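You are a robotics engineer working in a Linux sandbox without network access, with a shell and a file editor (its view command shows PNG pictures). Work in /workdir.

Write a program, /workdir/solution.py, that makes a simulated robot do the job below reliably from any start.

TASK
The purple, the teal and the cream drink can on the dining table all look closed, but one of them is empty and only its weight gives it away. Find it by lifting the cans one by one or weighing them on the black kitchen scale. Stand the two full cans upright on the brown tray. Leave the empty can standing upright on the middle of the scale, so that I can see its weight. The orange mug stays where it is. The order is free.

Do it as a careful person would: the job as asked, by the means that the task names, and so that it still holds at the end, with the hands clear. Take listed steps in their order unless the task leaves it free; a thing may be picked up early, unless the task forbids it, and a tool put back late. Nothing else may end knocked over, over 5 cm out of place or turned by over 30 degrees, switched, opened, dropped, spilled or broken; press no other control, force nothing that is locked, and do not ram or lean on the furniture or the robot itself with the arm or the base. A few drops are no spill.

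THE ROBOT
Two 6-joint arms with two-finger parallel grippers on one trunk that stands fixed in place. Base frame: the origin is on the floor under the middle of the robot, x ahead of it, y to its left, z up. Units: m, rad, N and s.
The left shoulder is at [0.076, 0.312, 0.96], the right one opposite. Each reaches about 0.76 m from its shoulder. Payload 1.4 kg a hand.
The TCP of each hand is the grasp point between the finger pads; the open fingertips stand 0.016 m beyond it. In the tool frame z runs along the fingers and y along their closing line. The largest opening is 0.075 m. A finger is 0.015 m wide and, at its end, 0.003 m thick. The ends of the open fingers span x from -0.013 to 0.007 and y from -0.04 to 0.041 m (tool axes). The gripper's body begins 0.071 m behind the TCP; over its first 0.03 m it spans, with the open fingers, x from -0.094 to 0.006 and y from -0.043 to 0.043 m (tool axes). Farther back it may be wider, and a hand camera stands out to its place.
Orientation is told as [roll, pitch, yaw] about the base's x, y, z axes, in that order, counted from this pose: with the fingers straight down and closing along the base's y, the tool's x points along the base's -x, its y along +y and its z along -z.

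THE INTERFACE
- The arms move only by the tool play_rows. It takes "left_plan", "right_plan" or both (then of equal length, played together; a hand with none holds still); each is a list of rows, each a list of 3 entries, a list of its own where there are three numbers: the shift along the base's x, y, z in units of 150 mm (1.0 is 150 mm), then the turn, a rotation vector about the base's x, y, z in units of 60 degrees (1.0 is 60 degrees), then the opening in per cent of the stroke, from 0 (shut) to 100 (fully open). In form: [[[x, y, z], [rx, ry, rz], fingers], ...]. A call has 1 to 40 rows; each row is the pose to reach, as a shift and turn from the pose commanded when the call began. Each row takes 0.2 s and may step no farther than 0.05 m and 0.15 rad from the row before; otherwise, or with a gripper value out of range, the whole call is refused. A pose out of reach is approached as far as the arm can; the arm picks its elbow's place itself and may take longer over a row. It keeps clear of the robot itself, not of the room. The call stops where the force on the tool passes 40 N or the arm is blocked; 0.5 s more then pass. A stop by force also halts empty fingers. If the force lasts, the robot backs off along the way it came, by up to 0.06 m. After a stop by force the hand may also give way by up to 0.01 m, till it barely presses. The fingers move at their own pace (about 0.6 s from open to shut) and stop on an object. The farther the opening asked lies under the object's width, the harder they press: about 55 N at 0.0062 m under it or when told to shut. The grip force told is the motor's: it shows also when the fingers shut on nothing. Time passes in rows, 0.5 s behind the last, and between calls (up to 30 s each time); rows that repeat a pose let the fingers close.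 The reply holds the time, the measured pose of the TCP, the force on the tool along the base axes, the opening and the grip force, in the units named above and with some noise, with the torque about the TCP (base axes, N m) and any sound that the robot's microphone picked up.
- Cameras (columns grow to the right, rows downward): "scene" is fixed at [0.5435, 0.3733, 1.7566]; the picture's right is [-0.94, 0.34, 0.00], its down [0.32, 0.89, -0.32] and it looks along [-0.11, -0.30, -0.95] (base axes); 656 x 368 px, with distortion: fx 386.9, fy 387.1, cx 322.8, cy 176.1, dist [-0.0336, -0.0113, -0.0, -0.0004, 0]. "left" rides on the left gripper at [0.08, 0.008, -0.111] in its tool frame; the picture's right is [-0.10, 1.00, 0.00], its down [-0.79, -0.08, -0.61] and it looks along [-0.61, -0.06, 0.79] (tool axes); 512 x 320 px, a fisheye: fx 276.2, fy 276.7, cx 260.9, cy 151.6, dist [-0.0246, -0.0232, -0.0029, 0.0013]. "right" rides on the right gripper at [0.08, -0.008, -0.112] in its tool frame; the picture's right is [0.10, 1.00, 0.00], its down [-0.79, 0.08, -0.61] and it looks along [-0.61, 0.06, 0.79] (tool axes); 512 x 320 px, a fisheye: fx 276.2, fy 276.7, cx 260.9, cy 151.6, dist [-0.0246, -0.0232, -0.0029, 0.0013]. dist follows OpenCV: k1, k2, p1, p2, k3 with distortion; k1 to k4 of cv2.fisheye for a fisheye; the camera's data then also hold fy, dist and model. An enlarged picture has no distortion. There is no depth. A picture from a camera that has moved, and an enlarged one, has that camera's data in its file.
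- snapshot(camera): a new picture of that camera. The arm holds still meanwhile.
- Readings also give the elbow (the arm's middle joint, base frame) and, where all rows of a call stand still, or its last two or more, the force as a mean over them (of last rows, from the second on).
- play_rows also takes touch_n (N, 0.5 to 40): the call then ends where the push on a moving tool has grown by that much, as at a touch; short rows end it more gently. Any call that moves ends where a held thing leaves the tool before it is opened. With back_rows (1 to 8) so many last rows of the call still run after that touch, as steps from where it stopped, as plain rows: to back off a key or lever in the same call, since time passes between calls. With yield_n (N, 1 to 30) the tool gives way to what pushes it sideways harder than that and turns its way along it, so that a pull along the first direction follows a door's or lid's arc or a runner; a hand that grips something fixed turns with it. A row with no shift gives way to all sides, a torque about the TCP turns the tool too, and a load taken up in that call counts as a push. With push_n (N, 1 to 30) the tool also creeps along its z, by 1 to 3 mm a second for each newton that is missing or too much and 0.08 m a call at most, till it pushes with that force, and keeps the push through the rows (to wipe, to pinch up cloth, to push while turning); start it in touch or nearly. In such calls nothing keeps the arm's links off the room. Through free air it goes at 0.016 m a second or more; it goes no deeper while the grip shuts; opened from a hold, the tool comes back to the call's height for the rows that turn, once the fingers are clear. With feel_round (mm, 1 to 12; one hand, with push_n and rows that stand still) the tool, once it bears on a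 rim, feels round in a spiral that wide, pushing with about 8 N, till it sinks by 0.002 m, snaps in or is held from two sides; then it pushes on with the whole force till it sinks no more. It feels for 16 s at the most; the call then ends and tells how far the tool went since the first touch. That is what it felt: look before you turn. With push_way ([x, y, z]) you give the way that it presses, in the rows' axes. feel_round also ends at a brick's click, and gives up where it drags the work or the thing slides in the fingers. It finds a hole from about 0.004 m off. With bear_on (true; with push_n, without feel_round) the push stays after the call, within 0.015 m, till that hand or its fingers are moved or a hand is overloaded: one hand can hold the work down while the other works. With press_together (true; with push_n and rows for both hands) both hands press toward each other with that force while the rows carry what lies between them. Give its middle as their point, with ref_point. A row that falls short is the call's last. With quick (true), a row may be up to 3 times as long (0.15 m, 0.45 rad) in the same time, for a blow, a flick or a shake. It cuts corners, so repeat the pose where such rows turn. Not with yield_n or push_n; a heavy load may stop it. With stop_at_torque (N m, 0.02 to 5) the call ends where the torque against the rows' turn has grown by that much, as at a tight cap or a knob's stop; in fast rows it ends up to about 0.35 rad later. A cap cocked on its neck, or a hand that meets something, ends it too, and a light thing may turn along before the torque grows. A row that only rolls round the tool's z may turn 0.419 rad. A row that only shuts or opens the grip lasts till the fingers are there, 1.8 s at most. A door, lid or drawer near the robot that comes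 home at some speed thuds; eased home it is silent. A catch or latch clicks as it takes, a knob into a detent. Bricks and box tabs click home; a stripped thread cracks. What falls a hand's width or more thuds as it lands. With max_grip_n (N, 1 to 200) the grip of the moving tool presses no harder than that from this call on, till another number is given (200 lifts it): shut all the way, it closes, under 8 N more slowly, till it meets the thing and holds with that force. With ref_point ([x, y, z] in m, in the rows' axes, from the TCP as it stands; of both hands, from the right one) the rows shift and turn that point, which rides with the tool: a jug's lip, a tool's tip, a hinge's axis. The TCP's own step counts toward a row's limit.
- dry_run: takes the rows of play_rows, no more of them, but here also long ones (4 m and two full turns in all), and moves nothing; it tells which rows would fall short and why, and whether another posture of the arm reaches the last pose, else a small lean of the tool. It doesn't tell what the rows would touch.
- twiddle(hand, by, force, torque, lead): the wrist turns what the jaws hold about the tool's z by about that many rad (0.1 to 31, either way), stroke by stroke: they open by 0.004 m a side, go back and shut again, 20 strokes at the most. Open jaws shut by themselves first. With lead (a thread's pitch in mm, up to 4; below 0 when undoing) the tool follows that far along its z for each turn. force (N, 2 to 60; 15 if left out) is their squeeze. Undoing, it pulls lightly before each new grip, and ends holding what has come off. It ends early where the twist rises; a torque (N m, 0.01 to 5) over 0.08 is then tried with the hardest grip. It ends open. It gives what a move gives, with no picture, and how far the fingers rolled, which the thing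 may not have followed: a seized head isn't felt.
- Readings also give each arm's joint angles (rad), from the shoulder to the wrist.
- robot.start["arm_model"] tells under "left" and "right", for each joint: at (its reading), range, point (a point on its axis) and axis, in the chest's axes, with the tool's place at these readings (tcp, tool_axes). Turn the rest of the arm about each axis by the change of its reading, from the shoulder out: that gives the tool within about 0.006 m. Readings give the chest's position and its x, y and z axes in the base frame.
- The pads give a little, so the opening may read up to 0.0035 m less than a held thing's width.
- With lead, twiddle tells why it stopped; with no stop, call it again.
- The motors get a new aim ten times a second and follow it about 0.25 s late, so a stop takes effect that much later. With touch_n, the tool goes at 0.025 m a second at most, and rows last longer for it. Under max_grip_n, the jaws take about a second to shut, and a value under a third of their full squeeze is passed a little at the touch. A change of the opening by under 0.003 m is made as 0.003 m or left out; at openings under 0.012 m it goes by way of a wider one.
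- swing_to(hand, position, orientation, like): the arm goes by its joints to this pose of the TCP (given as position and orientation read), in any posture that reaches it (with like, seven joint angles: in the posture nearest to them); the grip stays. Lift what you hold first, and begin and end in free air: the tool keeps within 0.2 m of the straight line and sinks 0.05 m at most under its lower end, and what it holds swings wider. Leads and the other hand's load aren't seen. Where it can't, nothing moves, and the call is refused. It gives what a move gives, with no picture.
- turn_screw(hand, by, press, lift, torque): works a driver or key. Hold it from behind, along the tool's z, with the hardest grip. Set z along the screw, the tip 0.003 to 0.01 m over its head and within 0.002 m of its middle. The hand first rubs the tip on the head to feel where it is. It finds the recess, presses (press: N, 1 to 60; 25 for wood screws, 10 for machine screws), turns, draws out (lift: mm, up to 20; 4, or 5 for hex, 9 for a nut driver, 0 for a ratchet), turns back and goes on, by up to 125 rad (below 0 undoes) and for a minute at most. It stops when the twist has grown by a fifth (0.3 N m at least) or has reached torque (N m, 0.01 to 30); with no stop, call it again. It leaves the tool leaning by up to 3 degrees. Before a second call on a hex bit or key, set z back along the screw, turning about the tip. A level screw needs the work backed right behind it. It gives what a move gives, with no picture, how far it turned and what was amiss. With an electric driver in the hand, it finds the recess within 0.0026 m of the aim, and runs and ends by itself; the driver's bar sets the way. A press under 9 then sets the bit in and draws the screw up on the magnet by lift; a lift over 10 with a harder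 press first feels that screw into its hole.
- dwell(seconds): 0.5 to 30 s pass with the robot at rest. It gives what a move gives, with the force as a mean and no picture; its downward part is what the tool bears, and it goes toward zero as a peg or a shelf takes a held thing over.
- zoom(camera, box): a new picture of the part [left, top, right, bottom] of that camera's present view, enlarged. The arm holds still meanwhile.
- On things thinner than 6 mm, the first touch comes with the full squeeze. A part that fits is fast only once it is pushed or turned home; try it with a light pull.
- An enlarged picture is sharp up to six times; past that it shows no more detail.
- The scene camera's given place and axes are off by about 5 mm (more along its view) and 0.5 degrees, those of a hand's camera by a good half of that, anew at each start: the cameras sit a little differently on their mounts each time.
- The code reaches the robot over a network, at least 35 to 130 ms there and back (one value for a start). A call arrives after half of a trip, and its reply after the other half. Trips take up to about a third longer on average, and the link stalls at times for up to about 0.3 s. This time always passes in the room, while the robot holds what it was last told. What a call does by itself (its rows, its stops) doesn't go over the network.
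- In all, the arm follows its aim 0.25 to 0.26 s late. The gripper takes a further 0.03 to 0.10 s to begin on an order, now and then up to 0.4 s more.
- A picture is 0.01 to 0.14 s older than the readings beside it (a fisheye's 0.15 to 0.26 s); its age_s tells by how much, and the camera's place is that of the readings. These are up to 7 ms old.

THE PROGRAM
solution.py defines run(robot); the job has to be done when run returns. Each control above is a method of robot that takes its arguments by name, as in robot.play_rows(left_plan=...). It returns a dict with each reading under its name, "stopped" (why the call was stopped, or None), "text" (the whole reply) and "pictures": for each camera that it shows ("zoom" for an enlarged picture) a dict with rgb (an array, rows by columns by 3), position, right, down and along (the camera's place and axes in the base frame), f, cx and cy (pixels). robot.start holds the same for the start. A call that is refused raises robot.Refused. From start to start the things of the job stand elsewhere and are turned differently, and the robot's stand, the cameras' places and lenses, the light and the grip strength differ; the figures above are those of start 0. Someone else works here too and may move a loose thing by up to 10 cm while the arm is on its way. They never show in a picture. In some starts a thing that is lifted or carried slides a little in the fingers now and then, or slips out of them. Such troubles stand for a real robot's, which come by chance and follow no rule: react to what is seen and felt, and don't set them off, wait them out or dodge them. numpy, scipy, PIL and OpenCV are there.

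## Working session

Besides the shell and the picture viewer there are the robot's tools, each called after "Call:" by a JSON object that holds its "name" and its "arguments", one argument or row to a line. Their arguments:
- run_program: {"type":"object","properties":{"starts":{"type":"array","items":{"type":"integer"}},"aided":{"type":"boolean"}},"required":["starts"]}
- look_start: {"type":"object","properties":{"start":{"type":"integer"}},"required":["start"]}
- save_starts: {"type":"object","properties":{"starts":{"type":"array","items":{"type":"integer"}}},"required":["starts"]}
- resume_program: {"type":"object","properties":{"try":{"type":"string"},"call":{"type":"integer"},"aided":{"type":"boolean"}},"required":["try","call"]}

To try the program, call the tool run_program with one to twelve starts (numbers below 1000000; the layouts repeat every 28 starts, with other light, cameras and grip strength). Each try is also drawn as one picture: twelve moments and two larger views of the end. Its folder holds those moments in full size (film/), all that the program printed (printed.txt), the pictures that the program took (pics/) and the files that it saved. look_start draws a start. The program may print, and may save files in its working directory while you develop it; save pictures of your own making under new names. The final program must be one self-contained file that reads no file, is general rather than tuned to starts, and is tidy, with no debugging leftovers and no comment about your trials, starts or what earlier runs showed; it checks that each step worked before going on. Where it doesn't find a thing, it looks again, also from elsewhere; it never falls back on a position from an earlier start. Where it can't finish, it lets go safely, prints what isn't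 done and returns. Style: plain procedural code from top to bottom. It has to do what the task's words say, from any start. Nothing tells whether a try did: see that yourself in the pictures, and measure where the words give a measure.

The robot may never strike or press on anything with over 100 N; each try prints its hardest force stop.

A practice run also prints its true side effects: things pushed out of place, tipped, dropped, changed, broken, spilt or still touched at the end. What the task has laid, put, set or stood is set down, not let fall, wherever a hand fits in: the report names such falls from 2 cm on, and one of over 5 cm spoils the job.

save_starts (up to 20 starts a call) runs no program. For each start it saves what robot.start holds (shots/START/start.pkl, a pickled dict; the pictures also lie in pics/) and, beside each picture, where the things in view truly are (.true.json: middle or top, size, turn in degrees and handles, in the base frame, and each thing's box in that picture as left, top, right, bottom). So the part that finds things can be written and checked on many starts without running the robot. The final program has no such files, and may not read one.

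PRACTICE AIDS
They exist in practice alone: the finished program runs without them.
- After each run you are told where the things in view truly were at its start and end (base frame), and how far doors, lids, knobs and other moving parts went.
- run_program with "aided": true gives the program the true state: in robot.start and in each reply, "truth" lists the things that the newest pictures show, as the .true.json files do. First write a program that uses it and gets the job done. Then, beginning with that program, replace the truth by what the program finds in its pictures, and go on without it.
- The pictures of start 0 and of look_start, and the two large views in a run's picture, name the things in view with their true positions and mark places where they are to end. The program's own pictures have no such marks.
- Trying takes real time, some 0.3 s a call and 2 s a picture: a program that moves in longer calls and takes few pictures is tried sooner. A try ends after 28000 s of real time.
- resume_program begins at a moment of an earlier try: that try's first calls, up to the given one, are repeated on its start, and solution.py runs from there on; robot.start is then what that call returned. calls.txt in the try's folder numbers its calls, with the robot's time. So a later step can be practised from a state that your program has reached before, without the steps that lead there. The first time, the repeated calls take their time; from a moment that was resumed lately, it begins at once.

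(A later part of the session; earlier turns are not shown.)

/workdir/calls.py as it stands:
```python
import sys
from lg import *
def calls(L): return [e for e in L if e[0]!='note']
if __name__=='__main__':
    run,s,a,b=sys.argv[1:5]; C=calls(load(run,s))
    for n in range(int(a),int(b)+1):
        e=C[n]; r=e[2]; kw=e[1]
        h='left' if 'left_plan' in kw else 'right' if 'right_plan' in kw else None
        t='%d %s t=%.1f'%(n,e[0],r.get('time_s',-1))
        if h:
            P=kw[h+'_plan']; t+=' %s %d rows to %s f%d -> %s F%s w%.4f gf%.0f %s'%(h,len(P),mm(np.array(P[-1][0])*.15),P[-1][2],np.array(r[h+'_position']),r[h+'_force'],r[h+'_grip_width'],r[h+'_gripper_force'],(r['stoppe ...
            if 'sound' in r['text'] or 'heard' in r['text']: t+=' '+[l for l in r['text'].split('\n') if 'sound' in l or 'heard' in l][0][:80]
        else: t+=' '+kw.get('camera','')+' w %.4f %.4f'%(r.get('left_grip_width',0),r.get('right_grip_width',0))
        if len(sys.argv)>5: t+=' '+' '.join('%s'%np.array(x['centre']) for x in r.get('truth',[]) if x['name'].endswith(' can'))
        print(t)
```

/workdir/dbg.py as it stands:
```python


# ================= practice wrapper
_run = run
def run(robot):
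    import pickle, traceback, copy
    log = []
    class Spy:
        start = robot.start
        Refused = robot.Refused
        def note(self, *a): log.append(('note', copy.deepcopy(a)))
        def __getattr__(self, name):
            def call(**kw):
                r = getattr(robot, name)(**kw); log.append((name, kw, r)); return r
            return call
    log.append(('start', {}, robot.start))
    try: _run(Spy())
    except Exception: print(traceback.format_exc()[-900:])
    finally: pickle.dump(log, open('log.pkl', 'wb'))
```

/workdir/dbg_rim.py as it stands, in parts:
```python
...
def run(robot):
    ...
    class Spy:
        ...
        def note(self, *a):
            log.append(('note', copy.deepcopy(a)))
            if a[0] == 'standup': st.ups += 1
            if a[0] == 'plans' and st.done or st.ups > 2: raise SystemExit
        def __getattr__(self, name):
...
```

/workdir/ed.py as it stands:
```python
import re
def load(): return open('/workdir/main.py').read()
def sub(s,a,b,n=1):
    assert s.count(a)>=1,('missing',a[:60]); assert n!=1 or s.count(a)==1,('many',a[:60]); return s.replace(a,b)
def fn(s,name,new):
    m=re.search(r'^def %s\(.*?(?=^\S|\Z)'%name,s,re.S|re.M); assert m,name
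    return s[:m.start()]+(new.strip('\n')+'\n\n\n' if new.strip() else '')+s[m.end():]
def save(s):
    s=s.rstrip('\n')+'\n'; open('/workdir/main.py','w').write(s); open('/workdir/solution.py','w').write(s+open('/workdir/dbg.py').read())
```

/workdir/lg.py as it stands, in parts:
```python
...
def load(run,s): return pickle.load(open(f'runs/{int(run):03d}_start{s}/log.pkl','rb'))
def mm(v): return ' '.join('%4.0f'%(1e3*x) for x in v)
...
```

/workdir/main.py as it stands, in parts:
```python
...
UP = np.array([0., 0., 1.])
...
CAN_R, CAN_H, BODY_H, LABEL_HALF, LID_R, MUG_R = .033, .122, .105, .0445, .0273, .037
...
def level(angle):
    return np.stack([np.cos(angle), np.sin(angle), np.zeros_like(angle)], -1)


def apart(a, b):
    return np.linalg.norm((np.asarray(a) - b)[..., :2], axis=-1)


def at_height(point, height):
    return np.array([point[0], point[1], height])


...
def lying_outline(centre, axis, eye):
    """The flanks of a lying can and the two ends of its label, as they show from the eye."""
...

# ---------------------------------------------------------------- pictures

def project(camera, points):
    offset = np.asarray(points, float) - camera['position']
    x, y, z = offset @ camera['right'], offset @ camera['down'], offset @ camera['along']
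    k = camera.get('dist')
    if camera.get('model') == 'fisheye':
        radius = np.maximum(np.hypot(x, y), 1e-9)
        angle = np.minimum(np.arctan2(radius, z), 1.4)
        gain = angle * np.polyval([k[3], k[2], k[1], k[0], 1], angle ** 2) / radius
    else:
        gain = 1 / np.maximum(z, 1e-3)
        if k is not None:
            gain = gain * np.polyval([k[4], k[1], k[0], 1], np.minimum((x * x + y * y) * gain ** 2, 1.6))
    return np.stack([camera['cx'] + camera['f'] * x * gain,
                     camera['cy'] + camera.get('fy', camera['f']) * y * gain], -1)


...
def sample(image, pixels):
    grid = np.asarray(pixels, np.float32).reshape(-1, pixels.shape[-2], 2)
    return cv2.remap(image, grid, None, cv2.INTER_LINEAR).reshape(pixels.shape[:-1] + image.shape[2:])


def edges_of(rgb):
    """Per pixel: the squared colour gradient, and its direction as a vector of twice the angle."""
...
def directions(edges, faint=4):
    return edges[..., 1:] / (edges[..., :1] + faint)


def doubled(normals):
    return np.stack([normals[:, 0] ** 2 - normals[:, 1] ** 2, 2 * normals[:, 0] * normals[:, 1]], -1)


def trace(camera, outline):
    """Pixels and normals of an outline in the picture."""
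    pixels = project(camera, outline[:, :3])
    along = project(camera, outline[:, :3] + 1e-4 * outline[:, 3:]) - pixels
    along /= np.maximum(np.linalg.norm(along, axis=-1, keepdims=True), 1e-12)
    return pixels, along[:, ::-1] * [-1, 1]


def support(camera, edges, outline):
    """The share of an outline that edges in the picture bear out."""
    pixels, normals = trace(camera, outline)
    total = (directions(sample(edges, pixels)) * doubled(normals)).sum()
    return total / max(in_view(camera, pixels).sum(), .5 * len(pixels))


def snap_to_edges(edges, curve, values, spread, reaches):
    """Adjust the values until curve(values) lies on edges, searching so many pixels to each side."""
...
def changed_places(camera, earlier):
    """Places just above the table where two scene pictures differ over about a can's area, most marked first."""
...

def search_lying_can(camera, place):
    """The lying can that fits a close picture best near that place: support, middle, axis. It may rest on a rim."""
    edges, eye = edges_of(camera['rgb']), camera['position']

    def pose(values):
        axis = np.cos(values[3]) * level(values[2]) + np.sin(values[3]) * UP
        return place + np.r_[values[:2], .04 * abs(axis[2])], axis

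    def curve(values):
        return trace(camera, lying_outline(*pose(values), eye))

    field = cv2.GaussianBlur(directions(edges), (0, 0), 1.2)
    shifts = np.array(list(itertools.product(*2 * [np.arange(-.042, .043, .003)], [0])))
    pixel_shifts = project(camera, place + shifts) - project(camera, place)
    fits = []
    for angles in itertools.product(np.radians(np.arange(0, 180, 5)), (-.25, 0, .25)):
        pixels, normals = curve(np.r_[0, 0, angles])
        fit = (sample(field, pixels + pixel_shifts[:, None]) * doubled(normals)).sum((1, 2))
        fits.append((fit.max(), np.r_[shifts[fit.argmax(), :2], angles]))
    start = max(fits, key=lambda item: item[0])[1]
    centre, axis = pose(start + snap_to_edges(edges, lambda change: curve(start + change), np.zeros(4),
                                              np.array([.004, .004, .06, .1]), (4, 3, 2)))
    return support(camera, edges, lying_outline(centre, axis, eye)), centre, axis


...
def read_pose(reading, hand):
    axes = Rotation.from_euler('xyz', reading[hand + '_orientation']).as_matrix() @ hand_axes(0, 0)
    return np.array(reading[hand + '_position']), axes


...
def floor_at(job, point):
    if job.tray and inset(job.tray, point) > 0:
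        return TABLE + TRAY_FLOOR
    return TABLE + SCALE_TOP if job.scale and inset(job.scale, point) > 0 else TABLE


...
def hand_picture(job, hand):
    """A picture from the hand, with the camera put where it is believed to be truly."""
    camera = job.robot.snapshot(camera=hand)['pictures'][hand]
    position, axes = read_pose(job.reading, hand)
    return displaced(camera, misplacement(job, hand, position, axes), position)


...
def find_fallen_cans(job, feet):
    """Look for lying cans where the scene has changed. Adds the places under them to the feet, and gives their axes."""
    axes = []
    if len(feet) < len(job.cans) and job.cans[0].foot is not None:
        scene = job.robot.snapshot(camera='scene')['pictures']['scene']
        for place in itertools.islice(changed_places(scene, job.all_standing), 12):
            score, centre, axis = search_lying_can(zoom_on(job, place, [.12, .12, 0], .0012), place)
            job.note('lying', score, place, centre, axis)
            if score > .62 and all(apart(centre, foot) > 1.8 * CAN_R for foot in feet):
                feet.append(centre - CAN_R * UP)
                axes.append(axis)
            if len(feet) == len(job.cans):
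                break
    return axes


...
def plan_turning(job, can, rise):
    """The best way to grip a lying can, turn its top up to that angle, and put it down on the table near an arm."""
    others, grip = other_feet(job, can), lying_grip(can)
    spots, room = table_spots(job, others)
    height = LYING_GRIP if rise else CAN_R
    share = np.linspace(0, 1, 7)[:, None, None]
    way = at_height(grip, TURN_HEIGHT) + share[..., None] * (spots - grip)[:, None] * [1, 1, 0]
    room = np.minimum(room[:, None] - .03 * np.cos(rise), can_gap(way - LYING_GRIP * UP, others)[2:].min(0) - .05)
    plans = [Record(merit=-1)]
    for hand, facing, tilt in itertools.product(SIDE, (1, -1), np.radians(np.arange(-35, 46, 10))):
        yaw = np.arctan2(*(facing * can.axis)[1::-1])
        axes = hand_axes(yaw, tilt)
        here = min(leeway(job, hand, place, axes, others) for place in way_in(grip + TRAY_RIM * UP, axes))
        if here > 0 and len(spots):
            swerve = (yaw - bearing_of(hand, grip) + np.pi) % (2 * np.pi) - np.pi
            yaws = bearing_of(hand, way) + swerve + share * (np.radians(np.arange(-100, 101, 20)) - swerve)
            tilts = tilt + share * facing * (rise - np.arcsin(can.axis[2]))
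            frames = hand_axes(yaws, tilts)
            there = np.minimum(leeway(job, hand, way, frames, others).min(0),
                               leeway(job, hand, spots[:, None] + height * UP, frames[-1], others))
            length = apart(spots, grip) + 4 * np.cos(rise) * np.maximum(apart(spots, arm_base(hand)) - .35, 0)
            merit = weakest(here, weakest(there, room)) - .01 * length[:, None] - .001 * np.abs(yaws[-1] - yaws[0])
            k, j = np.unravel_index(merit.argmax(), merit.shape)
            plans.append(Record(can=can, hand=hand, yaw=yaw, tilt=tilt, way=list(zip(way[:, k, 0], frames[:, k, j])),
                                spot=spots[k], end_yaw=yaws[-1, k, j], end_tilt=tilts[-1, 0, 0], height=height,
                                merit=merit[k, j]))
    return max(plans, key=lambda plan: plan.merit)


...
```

```bash
cd /workdir && cat > e22.py <<'E'
from ed import *
s=load()
s=fn(s,'search_lying_can','''
def search_lying_can(camera, place):
    """The lying can that fits a close picture best near that place: support, middle and axis."""
    edges, eye = edges_of(camera['rgb']), camera['position']

    def curve(values):
        return trace(camera, lying_outline(place + np.r_[values[:2], 0], level(values[2]), eye))

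    field = cv2.GaussianBlur(directions(edges), (0, 0), 1.2)
    shifts = np.array(list(itertools.product(*2 * [np.arange(-.042, .043, .003)], [0])))
    pixel_shifts = project(camera, place + shifts) - project(camera, place)
    fits = []
    for angle in np.radians(np.arange(0, 180, 5)):
        pixels, normals = curve(np.r_[0, 0, angle])
        fit = (sample(field, pixels + pixel_shifts[:, None]) * doubled(normals)).sum((1, 2))
        fits.append((fit.max(), np.r_[shifts[fit.argmax(), :2], angle]))
    start = max(fits, key=lambda item: item[0])[1]
    x, y, angle = start + snap_to_edges(edges, lambda change: curve(start + change), np.zeros(3),
                                        np.array([.004, .004, .06]), (4, 3, 2))
    centre, axis = place + [x, y, 0], level(angle)
    return support(camera, edges, lying_outline(centre, axis, eye)), centre, axis
''')
s=sub(s,"feet.append(centre - CAN_R * UP)","feet.append(at_height(centre, floor_at(job, centre)))")
s=sub(s,"tilts = tilt + share * facing * (rise - np.arcsin(can.axis[2]))","tilts = tilt + share * facing * rise")
save(s)
E
python e22.py && cat > lt.py <<'E'
import main as M, numpy as np, cv2, glob, re, itertools
from lg import *
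def shrink(camera,centre,pixel):
    gain = min(1., np.linalg.norm(centre - camera['position']) / camera['f'] / pixel)
    return dict(camera, rgb=cv2.resize(camera['rgb'], None, fx=gain, fy=gain, interpolation=cv2.INTER_AREA), f=camera['f'] * gain, cx=(camera['cx'] + .5) * gain - .5, cy=(camera['cy'] + .5) * gain - .5)
for run,s in [(37,k) for k in range(240,250)]:
    L=load(run,s); seen=0
    for i,e in enumerate(L):
        if e[0]=='note' and e[1][0]=='lying' and seen<3:
            seen+=1
            _,sc,place,c,a=e[1]
            z=[x for x in L[:i] if x[0]=='zoom'][-1][2]
            T=[x for x in L[:i] if x[0]!='note' and 'truth' in x[2]][-1][2]['truth']
            r=M.search_lying_can(shrink(z['pictures']['zoom'],place,.0012),place)
            sn=[x[2]['pictures']['scene'] for x in L[:i] if x[0]=='snapshot' and x[1]['camera']=='scene']
            tr=[t['centre'] for t in T if t['name'].endswith(' can') and t['tilt']>45]
            pl=list(itertools.islice(M.changed_places(sn[-1],sn[0]),12))
            print(s,'old %.2f'%sc,'new %.2f'%r[0],r[1],r[2],tr,'cands',len(pl),[int(1e3*M.apart(p,tr[0])) for p in pl] if tr else '')
E
python lt.py
```

```text
240 old 0.72 new 0.81 [0.379 0.077 0.78 ] [-0.999  0.048  0.   ] [[0.38, 0.07, 0.78]] cands 9 [10, 46, 60, 42, 49, 58, 89, 80, 98]
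241 old 0.87 new 0.89 [0.64  0.193 0.78 ] [0.854 0.521 0.   ] [[0.645, 0.192, 0.785]] cands 12 [3, 285, 52, 47, 337, 243, 52, 49, 311, 52, 54, 91]
242 old 0.48 new 0.48 [0.328 0.197 0.78 ] [-0.004  1.     0.   ] [[0.414, 0.095, 0.78]] cands 12 [93, 13, 54, 54, 114, 126, 65, 41, 46, 142, 143, 81]
242 old 0.82 new 0.73 [0.417 0.093 0.78 ] [-0.993  0.116  0.   ] [[0.414, 0.095, 0.78]] cands 12 [93, 13, 54, 54, 114, 126, 65, 41, 46, 142, 143, 81]
242 old 0.46 new 0.46 [0.405 0.126 0.78 ] [-0.953  0.302  0.   ] [[0.4, 0.103, 0.78]] cands 12 [72, 22, 40, 93, 109, 56, 68, 121, 31, 88, 84, 143]
243 old 0.92 new 0.80 [0.392 0.206 0.78 ] [ 1.    -0.003  0.   ] [[0.387, 0.2, 0.78]] cands 11 [12, 54, 61, 39, 62, 43, 52, 95, 111, 89, 100]
245 old 0.84 new 0.82 [0.665 0.228 0.78 ] [-0.993  0.114  0.   ] [[0.656, 0.222, 0.785]] cands 12 [10, 60, 44, 231, 52, 49, 42, 61, 187, 281, 252, 192]
246 old 0.90 new 0.88 [0.424 0.04  0.78 ] [-0.731  0.682  0.   ] [[0.42, 0.04, 0.78]] cands 12 [12, 84, 41, 52, 45, 115, 62, 117, 63, 135, 66, 69]
246 old 0.90 new 0.89 [0.423 0.041 0.78 ] [-0.733  0.681  0.   ] [[0.42, 0.04, 0.78]] cands 12 [12, 84, 41, 41, 56, 115, 59, 117, 63, 135, 64, 71]
246 old 0.90 new 0.89 [0.423 0.041 0.78 ] [-0.733  0.68   0.   ] [[0.42, 0.04, 0.78]] cands 12 [12, 84, 41, 41, 56, 115, 59, 117, 63, 135, 64, 71]
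247 old 0.88 new 0.83 [0.346 0.178 0.78 ] [-0.975  0.221  0.   ] [[0.347, 0.187, 0.78]] cands 11 [7, 43, 47, 57, 54, 51, 79, 97, 94, 85, 85]
248 old 0.91 new 0.91 [0.422 0.143 0.78 ] [0.982 0.19  0.   ] [[0.434, 0.15, 0.78]] cands 12 [14, 132, 46, 54, 182, 83, 110, 63, 133, 60, 38, 162]
249 old 0.89 new 0.87 [0.452 0.028 0.78 ] [0.924 0.382 0.   ] [[0.463, 0.027, 0.78]] cands 12 [10, 93, 40, 61, 51, 61, 114, 130, 47, 145, 71, 109]
249 old 0.34 new 0.33 [0.515 0.1   0.78 ] [-0.384  0.923  0.   ] [[0.429, -0.008, 0.78]] cands 12 [140, 0, 49, 51, 148, 89, 180, 51, 126, 51, 53, 189]
249 old 0.93 new 0.88 [ 0.418 -0.007  0.78 ] [0.943 0.331 0.   ] [[0.429, -0.008, 0.78]] cands 12 [140, 0, 49, 51, 148, 89, 180, 51, 126, 51, 53, 189]
```

```bash
cd /workdir && sed -i "s/if a\[0\] == 'plans' and st.done or st.ups > 2: raise SystemExit/if st.ups > 4: raise SystemExit/" dbg_rim.py && cat main.py dbg_rim.py > solution.py && grep -n "SystemExit" solution.py
```

```text
1319:            if st.ups > 4: raise SystemExit
1342:    except SystemExit: pass
```

Call:
{"name": "run_program", "arguments": {
  "starts": [240,241,243,249],
  "aided": true
}}

```text
start 240: the program ran to its end; ended at 532 s after 351 calls; force stops 0; side effects: none; picture: runs/040_start240/film.png
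truly, at the start (base frame, m): drink can middle [0.334, 0.085, 0.808], turned -34.0 degrees; amenity tray middle [0.608, 0.11, 0.758], turned -7.0 degrees; drink can middle [0.307, -0.111, 0.808], turned -97.0 degrees; empty can middle [0.425, -0.081, 0.808], turned 13.0 degrees; kitchen scale pan top [0.58, -0.181, 0.765], turned 180.0 degrees; kitchen scale tare button middle [0.525, -0.077, 0.766], slid to -0.0 (shut 0.0, open 0.002); kitchen scale middle [0.58, -0.163, 0.756], turned 180.0 degrees
truly, at the end (base frame, m): drink can middle [0.552, 0.108, 0.813], turned -46.0 degrees; amenity tray middle [0.608, 0.11, 0.758], turned -7.0 degrees; drink can middle [0.651, 0.098, 0.813], turned -47.0 degrees; empty can middle [0.584, -0.183, 0.826], turned -28.0 degrees; kitchen scale pan top [0.58, -0.181, 0.765], turned 180.0 degrees
truly, parts that move: kitchen scale tare button slides from 0 (shut) to 2 (open) mm: -0 at the start, -0 to -0 on the way, -0 at the end
dropped at depth -0.010
Setback: the can slipped out of the fingers
Done: the full cans stand on the tray and the empty one on the scale.

start 241: the program ran to its end; ended at 608 s after 399 calls; force stops 0; side effects: drink can tipped; picture: runs/040_start241/film.png
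truly, at the start (base frame, m): drink can middle [0.349, 0.185, 0.808], turned -149.0 degrees; amenity tray middle [0.608, 0.202, 0.758], turned 32.0 degrees; drink can middle [0.338, -0.04, 0.808], turned -76.0 degrees; empty can middle [0.433, 0.022, 0.808], turned 80.0 degrees; kitchen scale pan top [0.58, -0.081, 0.765], turned 180.0 degrees; kitchen scale tare button middle [0.525, 0.023, 0.766], slid to -0.0 (shut 0.0, open 0.002); kitchen scale middle [0.58, -0.063, 0.756], turned 180.0 degrees
truly, at the end (base frame, m): drink can middle [0.406, 0.167, 0.78], turned -53.0 degrees; amenity tray middle [0.608, 0.202, 0.758], turned 32.0 degrees; drink can middle [0.338, -0.04, 0.808], turned -76.0 degrees; empty can middle [0.433, 0.022, 0.808], turned 80.0 degrees; kitchen scale pan top [0.58, -0.081, 0.765], turned 180.0 degrees
truly, parts that move: kitchen scale tare button slides from 0 (shut) to 2 (open) mm: -0 at the start, -0 to -0 on the way, -0 at the end
dropped at depth 0.023
Setback: the can slipped out of the fingers
Setback: the left arm stopped in row 6 (left hand): the held thing left the tool; the commanded pose is now t

start 243: the program ran to its end; ended at 455 s after 313 calls; force stops 0; side effects: none; picture: runs/040_start243/film.png
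truly, at the start (base frame, m): drink can middle [0.387, 0.234, 0.808], turned -25.0 degrees; amenity tray middle [0.631, 0.192, 0.758], turned 10.0 degrees; drink can middle [0.429, -0.088, 0.808], turned 151.0 degrees; empty can middle [0.33, 0.103, 0.808], turned 107.0 degrees; kitchen scale pan top [0.58, -0.081, 0.765], turned 180.0 degrees; kitchen scale tare button middle [0.525, 0.023, 0.766], slid to -0.0 (shut 0.0, open 0.002); kitchen scale middle [0.58, -0.063, 0.756], turned 180.0 degrees
truly, at the end (base frame, m): drink can middle [0.68, 0.202, 0.813], turned 70.0 degrees; amenity tray middle [0.631, 0.192, 0.758], turned 10.0 degrees; drink can middle [0.588, 0.178, 0.813], turned -175.0 degrees; empty can middle [0.579, -0.083, 0.826], turned 94.0 degrees; kitchen scale pan top [0.58, -0.081, 0.765], turned 180.0 degrees
truly, parts that move: kitchen scale tare button slides from 0 (shut) to 2 (open) mm: -0 at the start, -0 to -0 on the way, -0 at the end
dropped at depth -0.018
Setback: the can slipped out of the fingers
Done: the full cans stand on the tray and the empty one on the scale.

start 249: the program ran to its end; ended at 771 s after 490 calls; force stops 0; side effects: drink can tipped; guest can tipped; picture: runs/040_start249/film.png
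truly, at the start (base frame, m): drink can middle [0.468, 0.111, 0.808], turned -107.0 degrees; amenity tray middle [0.665, 0.147, 0.758], turned -157.0 degrees; drink can middle [0.316, -0.121, 0.808], turned 101.0 degrees; empty can middle [0.303, 0.038, 0.808], turned 13.0 degrees; kitchen scale pan top [0.58, -0.131, 0.765], turned 180.0 degrees; kitchen scale tare button middle [0.525, -0.027, 0.766], slid to -0.0 (shut 0.0, open 0.002); kitchen scale middle [0.58, -0.113, 0.756], turned 180.0 degrees
truly, at the end (base frame, m): drink can middle [0.311, 0.162, 0.78], turned -45.0 degrees; amenity tray middle [0.665, 0.147, 0.758], turned -157.0 degrees; drink can middle [0.316, -0.121, 0.808], turned 101.0 degrees; empty can middle [0.351, 0.009, 0.78], turned -73.0 degrees; kitchen scale pan top [0.58, -0.131, 0.765], turned -180.0 degrees
truly, parts that move: kitchen scale tare button slides from 0 (shut) to 2 (open) mm: -0 at the start, -0 to -0 on the way, -0 at the end
dropped at depth -0.015
Setback: the can slipped out of the fingers
Setback: the can slipped out of the fingers
```

```bash
cd /workdir && cat > tl.py <<'E'
# tl.py RUN START A B : rows with the tilt of the nearest can
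from calls import *
run,s,a,b=sys.argv[1:5]; L=load(run,s); n=-1
for e in L:
    if e[0]=='note':
        if int(a)<=n<=int(b) and e[1][0] in('standup','touch','setback','sight','at grip','lying'): print('   ',e[1][0],*[np.round(x,3) if isinstance(x,(np.ndarray,float,np.floating)) else str(x)[:50] for x in e[1][1:]])
        continue
    n+=1
    if not int(a)<=n<=int(b) or e[0]!='play_rows': continue
    h='left' if 'left_plan' in e[1] else 'right'; r=e[2]; p=np.array(r[h+'_position'])
    t=min([t for t in r['truth'] if t['name'].endswith(' can')],key=lambda t:np.linalg.norm(t['centre']-p))
    print(n,h[0],mm(p),'rpy',np.degrees(r[h+'_orientation']).round().astype(int),'w%.1f f%.0f'%(1e3*r[h+'_grip_width'],r[h+'_gripper_force']),'can',mm(t['centre']),'tilt',t['tilt'],(r['stopped'] or '')[:30])
E
for s in 240 241 243 249; do echo == $s; python lg.py 40 $s standup touch setback | cut -c1-200; done
```

```text
== 240
31 setback the can slipped out of the fingers
121 touch [11.  10.5  4.4 -0.7 -0.2 -0.8 -0.9 -1.3]     4   -0   -1
213 touch [14.3  9.5  4.8 -0.8 -3.4 -4.5 -4.7 -5.4 -5. ]     3   -1   -5
265 standup right [177.422 -25.     91.71   65.   ] [0.36  0.08  0.747] 0.008
291 touch [13.3  7.8  3.   2.6  2.5  2.2  1.7]     2    2    2
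340 touch [13.1  7.9  0.3 -2.9 -4.8 -5.5 -5.7 -6.2]     4   -2   -6
== 241
33 setback the can slipped out of the fingers
92 standup left [31.833 45.    36.371 45.   ] [0.38  0.16  0.747] 0.017
117 touch [12.4  9.4  8.6  8.2  7.9  7.6]     4   -0    8
175 standup left [36.429 45.    36.371 45.   ] [0.38  0.16  0.747] 0.019
201 touch [11.7  7.1  3.6  3.2  2.9  2.5  1.9]     3   -0    2
255 standup left [36.764 45.    36.371 45.   ] [0.38  0.16  0.747] 0.019
265 setback the left arm stopped in row 6 (left hand): the held thing left the tool; the commanded pose is now the measured one
319 standup left [36.083 45.    36.371 45.   ] [0.38  0.16  0.747] 0.019
345 touch [12.1  7.7  4.3  3.9  3.4  2.9  2.5]     4    0    2
399 standup left [36.507 45.    36.371 45.   ] [0.38  0.16  0.747] 0.019
== 243
31 setback the can slipped out of the fingers
123 touch [10.3  4.9 -1.2 -1.6 -1.6 -1.9 -2.2]     4    2   -2
178 standup left [ 11.975  35.     62.646 -55.   ] [0.38  0.2   0.747] 0.027
203 touch [12.3  8.3  5.7  5.6  5.3  5. ]     0   -1    5
254 touch [14.1  8.9  4.6  2.8 -1.7 -1.8 -2.3 -2.6 -3.1]     2   -0   -3
302 touch [11.   5.2  1.6 -4.8 -5.1 -6.2 -6.5 -6.8]     4   -0   -7
== 249
34 setback the can slipped out of the fingers
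110 setback the can slipped out of the fingers
168 standup left [22.038 45.    19.086 45.   ] [0.36  0.04  0.747] 0.014
193 touch [9.8 3.9 4.6 3.1 2.7 2.6]     4   -3    3
249 standup left [20.853 25.    15.    25.   ] [0.34  0.02  0.747] 0.015
274 touch [12.8  6.9  4.6  4.4  4.   3.1]     0    0    3
330 standup left [14.701 25.    15.    25.   ] [0.34  0.02  0.747] 0.015
355 touch [11.5  9.4  7.7  7.6  7.4  7. ]     2   -1    7
410 standup left [14.852 25.    15.    25.   ] [0.34  0.02  0.747] 0.014
436 touch [12.2  6.5  2.9  1.   0.8  0.6 -0.2]     1   -1   -0
490 standup left [14.597 25.    15.    25.   ] [0.34  0.02  0.747] 0.014
```

```bash
cd /workdir && python tl.py 40 240 265 296 | cut -c1-170; echo; python tl.py 40 249 100 112| cut -c1-170; python lg.py 40 249 plans lying spot heft| cut -c1-170 | head -24; python lg.py 40 240 plans lying | cut -c1-170 | head
```

```text
    standup right [177.422 -25.     91.71   65.   ] [0.36  0.08  0.747] 0.008
266 r  234 -542 1027 rpy [  1 -20 -58] w74.5 f0 can  584 -183  826 tilt 0 
267 r  228  -66 1026 rpy [  1 -20  52] w74.5 f0 can  376   80  780 tilt 90 
268 r  330   74  986 rpy [ -1  26 174] w74.5 f0 can  376   80  780 tilt 90 
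269 r  333   76  879 rpy [ -1  25 174] w74.5 f0 can  376   80  780 tilt 90 
    sight right 0.81 [-0.003 -0.005 -0.003 -0.013 -0.067  0.023]
271 r  354   79  812 rpy [  0  25 174] w74.5 f0 can  376   80  780 tilt 90 
272 r  368   83  782 rpy [ -1  25 174] w74.5 f0 can  376   83  780 tilt 90 
    at grip right [0.    0.003 0.001]
273 r  368   84  781 rpy [ -1  25 174] w65.0 f6 can  376   85  780 tilt 90 
274 r  368   84  781 rpy [ -1  25 174] w65.0 f22 can  376   85  780 tilt 90 
275 r  367   77  866 rpy [  0  25 175] w65.0 f22 can  373   79  863 tilt 90 
276 r  370   74  879 rpy [  1  12 160] w65.0 f22 can  377   75  874 tilt 77 
277 r  369   73  872 rpy [  1  -4 145] w65.0 f22 can  376   72  865 tilt 61 
278 r  366   72  865 rpy [  2 -19 131] w65.0 f22 can  372   68  856 tilt 47 
279 r  366   72  872 rpy [  1 -34 116] w65.0 f22 can  370   67  862 tilt 32 
280 r  364   70  872 rpy [  3 -49 101] w65.0 f22 can  365   66  861 tilt 17 
281 r  363   71  869 rpy [  4 -63  85] w65.0 f22 can  361   67  859 tilt 3 
284 r  362   66  841 rpy [  4 -64  85] w65.0 f22 can  360   62  831 tilt 2 
285 r  364   68  829 rpy [  5 -63  84] w65.0 f22 can  362   64  819 tilt 2 
286 r  362   66  823 rpy [  4 -63  85] w65.0 f22 can  361   62  814 tilt 3 
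287 r  362   66  818 rpy [  4 -63  85] w65.0 f22 can  361   62  809 tilt 3 
288 r  366   68  818 rpy [  3 -64  87] w65.0 f22 can  364   64  809 tilt 2 
289 r  365   69  818 rpy [  3 -64  86] w65.0 f22 can  364   64  809 tilt 2 
290 r  365   69  818 rpy [  3 -64  86] w65.0 f21 can  365   65  809 tilt 2 
291 r  365   69  817 rpy [  3 -64  86] w65.0 f22 can  365   65  809 tilt 2 
    touch right [13.321  7.827  3.03   2.565  2.459  2.159  1.657] [0.002 0.002 0.002]
292 r  365   69  817 rpy [  3 -64  86] w65.0 f22 can  365   65  809 tilt 2 
293 r  364   69  816 rpy [  3 -64  86] w75.0 f0 can  366   63  808 tilt 0 
294 r  366   55  882 rpy [  4 -64  86] w75.0 f0 can  366   63  808 tilt 0 
295 r  364   28  985 rpy [  3 -64  86] w75.0 f0 can  366   63  808 tilt 0 
296 r  259  -92 1027 rpy [  0 -19  46] w75.0 f0 can  366   63  808 tilt 0 

100 r  310   55  836 rpy [  3 -32  64] w61.5 f9 can  306   36  809 tilt 1 
102 r  311   57  860 rpy [  3 -32  64] w61.5 f8 can  307   38  832 tilt 1 
103 r  309   54  871 rpy [  3 -32  64] w61.5 f9 can  305   36  843 tilt 1 
106 r  310   55  867 rpy [  3 -32  64] w61.5 f9 can  307   37  840 tilt 1 
108 r  379   36  866 rpy [  4 -31  41] w61.5 f8 can  367   24  839 tilt 2 
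110 r  444   22  871 rpy [  3 -30  21] w60.9 f5 can  427   14  845 tilt 3 stopped in row 14 (right hand)
    setback the can slipped out of the fingers
111 r  444   22  871 rpy [  3 -30  21] w70.8 f0 can  473   35  780 tilt 90 
112 r  443   21  943 rpy [  3 -30  21] w70.8 f0 can  473   35  780 tilt 90 
10 plans left 0.755 t55 y-25 m31 | left 0.755 t55 y-68 m31 | left 0.755 t50 y-120 m23
23 heft left W 3.77 F[2.4, -0.9, -7.8] w 0.0651 at   -9    5    8
24 heft left W 3.75 F[1.2, -0.3, -5.3] w 0.0651 at    0    1   34
27 spot [0.7   0.164 0.755] 0.032 [3.754]
88 lying 0.878 [0.308 0.156 0.78 ] [0.3   0.162 0.78 ] [0.709 0.705 0.   ]
88 plans left 0.747 t25 y45 m2 | right 0.765 t30 y65 m31 | left 0.755 t50 y-120 m22
102 heft right W 0.91 F[2.6, 4.1, -1.6] w 0.0615 at    1    3   25
103 heft right W 0.22 F[0.3, 0.2, -3.7] w 0.0615 at   -0   -0   35
105 spot [ 0.571 -0.13   0.765] 0.032 [0.22]
167 lying 0.864 [0.48 0.04 0.78] [0.466 0.037 0.78 ] [0.927 0.375 0.   ]
168 lying 0.903 [0.308 0.16  0.78 ] [0.3   0.162 0.78 ] [0.708 0.706 0.   ]
168 plans left 0.747 t-25 y-135 m9 | left 0.747 t45 y22 m14 | left 0.755 t60 y-70 m31
248 lying 0.833 [0.348 0.044 0.78 ] [0.356 0.045 0.78 ] [0.934 0.356 0.   ]
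249 lying 0.899 [0.312 0.16  0.78 ] [0.3   0.162 0.78 ] [0.709 0.706 0.   ]
249 plans left 0.747 t15 y45 m-13 | left 0.747 t25 y21 m15 | left 0.755 t55 y-60 m24
329 lying 0.823 [0.332 0.024 0.78 ] [0.351 0.009 0.78 ] [0.967 0.254 0.   ]
330 lying 0.893 [0.312 0.16  0.78 ] [0.3   0.162 0.78 ] [0.709 0.705 0.   ]
330 plans left 0.747 t-25 y-135 m8 | left 0.747 t25 y15 m15 | left 0.755 t55 y-60 m24
409 lying 0.817 [0.328 0.032 0.78 ] [0.338 0.021 0.78 ] [0.967 0.256 0.   ]
410 lying 0.893 [0.308 0.16  0.78 ] [0.3   0.162 0.78 ] [0.708 0.706 0.   ]
410 plans left 0.747 t-25 y-135 m8 | left 0.747 t25 y15 m14 | left 0.755 t50 y-60 m22
489 lying 0.815 [0.332 0.024 0.78 ] [0.344 0.012 0.78 ] [0.968 0.252 0.   ]
490 lying 0.898 [0.308 0.16  0.78 ] [0.3   0.162 0.78 ] [0.708 0.706 0.   ]
490 plans left 0.747 t-25 y-135 m8 | left 0.747 t25 y15 m14 | left 0.755 t55 y-60 m24
10 plans left 0.755 t45 y-57 m31 | left 0.755 t45 y-96 m29 | left 0.755 t60 y-68 m29
83 lying 0.772 [0.388 0.084 0.78 ] [0.375 0.087 0.78 ] [-0.999  0.045  0.   ]
83 plans left 0.747 t35 y-3 m2 | right 0.765 t35 y52 m31 | left 0.755 t60 y-68 m29
172 lying 0.772 [0.388 0.084 0.78 ] [0.375 0.087 0.78 ] [-0.999  0.045  0.   ]
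173 plans right 0.747 t-25 y177 m9 | left 0.755 t45 y-68 m31
264 lying 0.771 [0.388 0.084 0.78 ] [0.375 0.087 0.78 ] [-0.999  0.045  0.   ]
265 plans right 0.747 t-25 y177 m8 | left 0.755 t45 y-18 m31
302 plans left 0.755 t40 y-37 m31 | left 0.755 t45 y-18 m31
```

View /workdir/runs/040_start249/film.png

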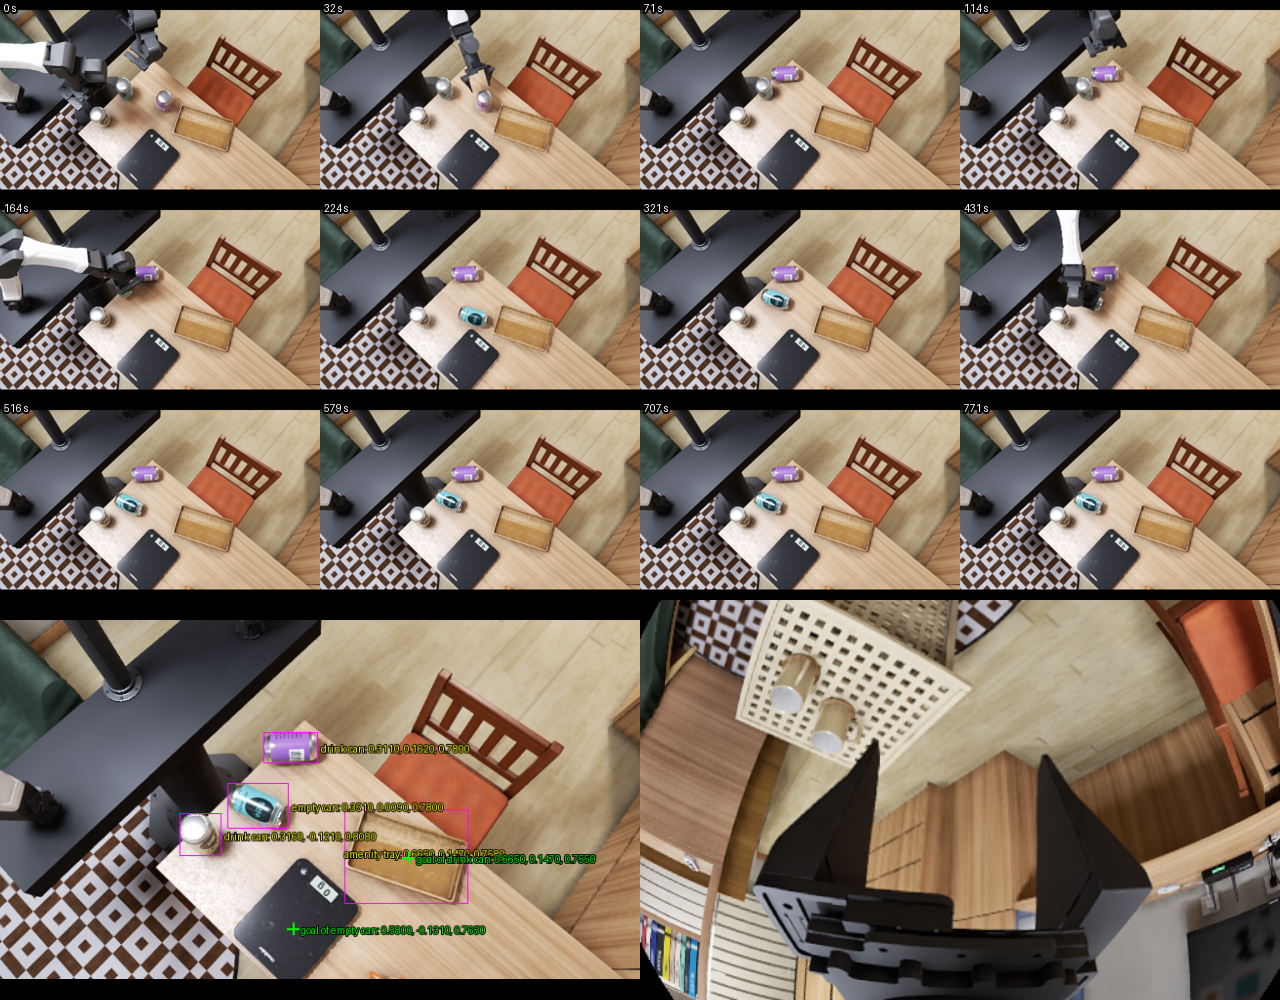

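```bash
cd /workdir && python tl.py 40 249 92 101 | cut -c1-150; python - <<'E'
from calls import *
import re
for run in (23,24,25,32,37,40):
  out=[]
  for d in sorted(glob.glob('runs/%03d_*/log.pkl'%int(run))):
    s=int(re.findall(r'start(\d+)',d)[0]); C=calls(pickle.load(open(d,'rb'))); W=[]
    for n,e in enumerate(C):
        if e[0]!='play_rows': continue
        h='left' if 'left_plan' in e[1] else 'right'; r=e[2]
        if e[1][h+"_plan"][-1][2] not in (0,) and abs(e[1][h+"_plan"][-1][2]-81.33)>.01: continue
        T=[x for x in r.get('truth',[]) if x['name'].endswith(' can')]
        if not T: continue
        x=min(T,key=lambda x:np.linalg.norm(np.array(x['centre'])-np.array(r[h+'_position'])))
        if x['name']=='empty can' and x['tilt']<30: W.append((1e3*r[h+'_grip_width'],r[h+'_gripper_force']))
    if W: out.append('%d:%.1f/%.0f,%.1f/%.0f,%.1f/%.0f'%(s,*W[0],*W[1],*min(W)))
  print(run,' '.join(out))
E
```

```text
92 r  274   -1  930 rpy [  0 -30  66] w75.0 f0 can  303   38  808 tilt 0 
    sight right 0.817 [-0.012 -0.012  0.005 -0.058 -0.021  0.005]
95 r  294   29  882 rpy [  2 -31  65] w75.0 f0 can  303   38  808 tilt 0 
    sight right 0.838 [-0.002 -0.     0.002 -0.023  0.001  0.001]
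97 r  301   37  864 rpy [  3 -31  64] w75.0 f0 can  303   38  808 tilt 0 
98 r  308   51  835 rpy [  3 -32  64] w75.0 f0 can  303   38  808 tilt 0 
    at grip right [ 0.001 -0.001  0.001]
99 r  310   55  836 rpy [  3 -32  64] w61.5 f9 can  306   36  809 tilt 1 
100 r  310   55  836 rpy [  3 -32  64] w61.5 f9 can  306   36  809 tilt 1 
23 212:64.4/8,64.4/9,64.4/8 213:63.9/8,63.9/8,63.9/8 214:64.1/7,64.1/7,64.1/6 215:64.3/8,64.3/8,64.3/7 216:63.8/5,63.8/6,63.0/5 217:64.1/6,64.1/6,64.1/6 218:63.7/9,63.7/9,63.7/9 219:64.2/6,64.2/6,64.2/5 220:63.7/10,62.6/20,62.6/5 221:64.3/7,64.3/8,64.3/7 222:63.2/5,63.2/5,62.9/5 223:63.7/8,63.7/8,63.7/8
24 200:64.2/7,63.4/12,63.2/12 202:64.4/10,64.4/11,64.4/10 205:63.1/7,62.7/13,62.3/10 207:64.0/8,64.0/8,64.0/7 215:64.3/7,63.6/13,63.6/12 220:64.2/6,62.7/10,62.7/9 224:64.3/8,63.7/13,63.7/12 225:64.5/7,64.5/8,63.6/12 226:64.2/7,63.5/13,63.5/12 227:64.3/6,63.6/13,63.6/13
25 228:64.4/8,64.4/8,64.4/8 229:63.2/7,62.8/10,62.8/9 230:64.3/9,64.3/8,64.3/8 231:64.4/6,63.7/13,63.7/12 232:64.0/6,63.2/12,63.2/12 233:64.4/6,63.8/12,63.8/11 234:64.1/6,63.4/12,63.4/12 235:63.5/8,63.2/13,63.2/12 236:64.0/10,64.0/10,64.0/8 237:63.4/7,62.7/13,62.7/12 238:64.5/6,63.7/12,63.7/12
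32 202:64.4/11,64.4/10,64.4/10 205:64.2/7,63.8/13,63.8/12 215:64.3/7,63.6/12,63.6/11 220:64.2/6,63.7/9,63.7/9 232:64.0/9,64.0/9,64.0/9 236:64.4/8,63.2/9,62.8/8 239:64.3/8,63.0/10,63.0/9 31:64.4/7,63.6/13,63.6/12 36:64.5/5,63.8/13,63.8/12 64:64.2/7,63.6/13,63.6/13 92:64.0/5,63.0/12,63.0/11
37 
40 240:64.3/7,63.5/13,63.5/13 243:64.4/7,63.7/12,63.7/12 249:61.5/9,61.5/9,60.9/5
```

```bash
cd /workdir && python lg.py 40 249 sight sighted replan carried | sed -n 1,22p | cut -c1-170; python - <<'E'
from calls import *
import cv2
C=calls(load(40,249)); D=calls(load(40,243))
ims=[C[n][2]['pictures']['right']['rgb'] for n in (94,96,101,109)]
for n,e in enumerate(D):
    if e[0]=='snapshot' and e[1]['camera']!='scene' and 63<1e3*D[n-1][2].get(e[1]['camera']+'_grip_width',0)<64.6: ims+= [D[n][2]['pictures'][e[1]['camera']]['rgb']]; print(n,D[n-1][2][e[1]['camera']+'_orientation']); break
ims.append(C[22][2]['pictures']['left']['rgb'])
cv2.imwrite('pics/v249.png',np.vstack([np.hstack(ims[:3]),np.hstack(ims[3:6])])[...,::-1])
E
```

```text
15 sight left 0.80   -8   -3    6 / -0.2  -1.1  -0.6
15 sighted left 0.80 full   -8   -1    6 / -0.3  -1.7  -1.9  resid    0    0    1
15 replan 0.031 1.047 -0.438
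16 carried    1   -0    2
17 sight left 0.80   -2    1   -3 / -0.2  -0.1   0.0
17 sighted left 0.78 full   -1    1   -2 /  0.2   0.4  -0.7  resid    1   -0    2
28 carried    1   -1    4
30 carried    0    0   -0
32 carried    1    2    2
93 sight right 0.82  -12  -12    5 / -3.3  -1.2   0.3
94 sighted right 0.81 full  -12  -11    2 / -2.2  -1.6  -0.6  resid    1    3   -1
94 replan 0.031 0.524 1.142
95 carried   -1    0    0
96 sight right 0.84   -2   -0    2 / -1.3   0.0   0.0
96 sighted right 0.83 full   -2   -1    2 / -1.0  -0.4   0.5  resid    1    1   -1
106 carried    1    1    2
108 carried   -3   -0    1
173 sight left 0.78   -0    1   -8 /  1.8  -4.4   1.0
188 carried   -2    1   -2
254 sight left 0.88    6    3   -8 /  1.4  -3.3   0.9
269 carried   -0    0    1
335 sight left 0.89    4    2   -6 /  0.9  -2.9  -0.2Traceback (most recent call last):
  File "<stdin>", line 4, in <module>
KeyError: 'right'
```

```bash
cd /workdir && python - <<'E'
from calls import *
import cv2
C=calls(load(40,249)); D=calls(load(40,243))
ims=[C[n][2]['pictures']['right']['rgb'] for n in (93,96,101,109)]
for n,e in enumerate(D):
    if e[0]=='snapshot' and e[1]['camera']!='scene' and 63<1e3*D[n-1][2].get(e[1]['camera']+'_grip_width',0)<64.6: ims+= [D[n][2]['pictures'][e[1]['camera']]['rgb']]; print(n,D[n-1][2][e[1]['camera']+'_orientation']); break
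ims.append(C[22][2]['pictures']['left']['rgb'])
cv2.imwrite('pics/v249.png',np.vstack([np.hstack(ims[:3]),np.hstack(ims[3:6])])[...,::-1])
print(C[99][2]['text'][-300:]); print(C[110][2]['text'][-300:])
E
```

```text
98 [0.019, -0.758, 0.929]
ht_gripper_force: 8.6
right_joint angles: [0.913, 0.442, 0.0, 1.937, 0.215, 1.412, -0.175]
right_elbow: [0.1408, -0.1947, 1.1991]
right joints allow a turn about the tool's z of: [2.269, -1.92]
chest position: [-0.0001, -0.0001, 0.9601]
chest axes: [[1.0, 0.0, 0.0], [0.0, 1.0, 0.0], [0.0, 0.0, 1.0]]
[0.194, -0.185, 1.1729]
right joints allow a turn about the tool's z of: [1.745, -2.443]
chest position: [-0.0001, -0.0001, 0.9601]
chest axes: [[1.0, 0.0, 0.0], [0.0, 1.0, 0.0], [0.0, 0.0, 1.0]]
stopped in row 14 (right hand): the held thing left the tool; the commanded pose is now the measured one
```

View /workdir/pics/v249.png

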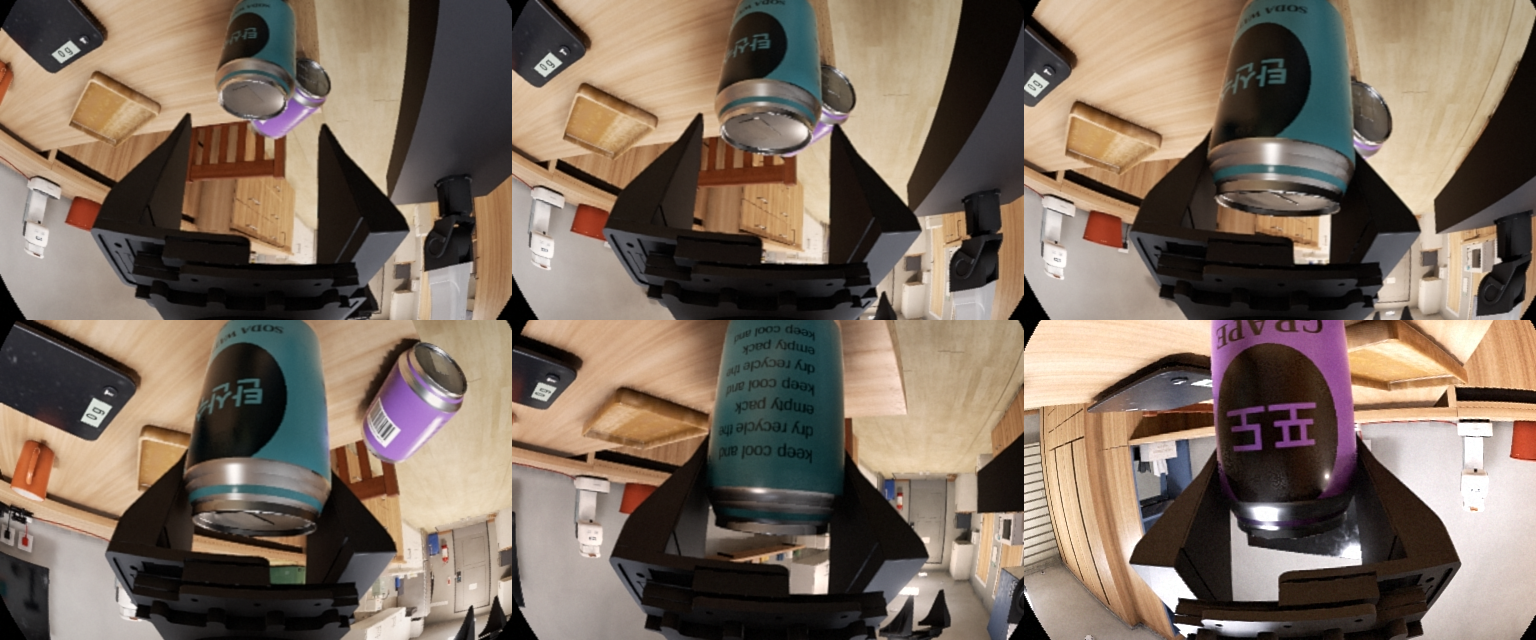

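```bash
cd /workdir && python - <<'E'
from calls import *
import re, main as M
rows=[]
for run in (18,20,21,22,23,24,25,32,37,40):
  for d in sorted(glob.glob('runs/%03d_*/log.pkl'%int(run))):
    s=int(re.findall(r'start(\d+)',d)[0]); C=calls(pickle.load(open(d,'rb')))
    for n,e in enumerate(C):
        if e[0]!='play_rows' or e[1].get('max_grip_n')!=7: continue
        h='left' if 'left_plan' in e[1] else 'right'; r=e[2]
        T=[x for x in r.get('truth',[]) if x['name'].endswith(' can')]
        if not T: continue
        p,ax=M.read_pose(r,h)
        x=min(T,key=lambda x:np.linalg.norm(np.array(x['centre'])-p))
        if x['tilt']>30: continue
        f=np.cross(ax[:,1],M.UP)
        rows.append((x['name']=='empty can',np.degrees(np.arccos(-ax[2,2])),1e3*r[h+'_grip_width'],r[h+'_gripper_force'],1e3*(p-x['centre'])@f,1e3*(p-x['centre'])[2]))
R=np.array(rows,float)
for emp in (0,1):
    for lo,hi in ((20,33),(33,38),(38,43),(43,48),(48,55),(55,80)):
        Q=R[(R[:,0]==emp)&(R[:,1]>=lo)&(R[:,1]<hi)]
        if len(Q): print(emp,lo,hi,len(Q),'w',np.percentile(Q[:,2],[0,10,50,100]).round(1),'ahead',np.percentile(Q[:,4],[0,50,100]).round(0),'corr %.2f'%np.corrcoef(Q[:,2],Q[:,4])[0,1] if len(Q)>3 else '')
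E
```

```text
0 20 33 5 w [64.8 64.9 65.1 66. ] ahead [ 2.  5. 11.] corr -0.27
0 33 38 4 w [64.4 64.7 65.6 65.9] ahead [-1.  4. 12.] corr -0.57
0 38 43 9 w [65.  65.  65.1 65.9] ahead [-2. 10. 14.] corr -0.39
0 43 48 42 w [64.8 64.9 65.3 65.9] ahead [-7.  8. 13.] corr -0.32
0 48 55 34 w [65.  65.2 65.5 66. ] ahead [-5.  6. 18.] corr -0.30
0 55 80 42 w [64.3 64.7 65.2 65.9] ahead [-2.  7. 17.] corr -0.71
1 20 33 5 w [61.5 62.3 64.  64.3] ahead [-1. 10. 19.] corr -0.82
1 33 38 8 w [63.1 63.2 64.2 64.5] ahead [ 1.  6. 14.] corr -0.75
1 38 43 3 w [64.  64.  64.2 64.4] ahead [ 4.  8. 12.] 
1 43 48 23 w [63.2 63.7 64.3 64.4] ahead [ 1.  6. 17.] corr -0.79
1 48 55 8 w [64.  64.  64.2 64.4] ahead [-1.  7. 10.] corr -0.50
1 55 80 4 w [63.9 64.  64.2 64.5] ahead [ 5.  7. 12.] corr -0.44
```

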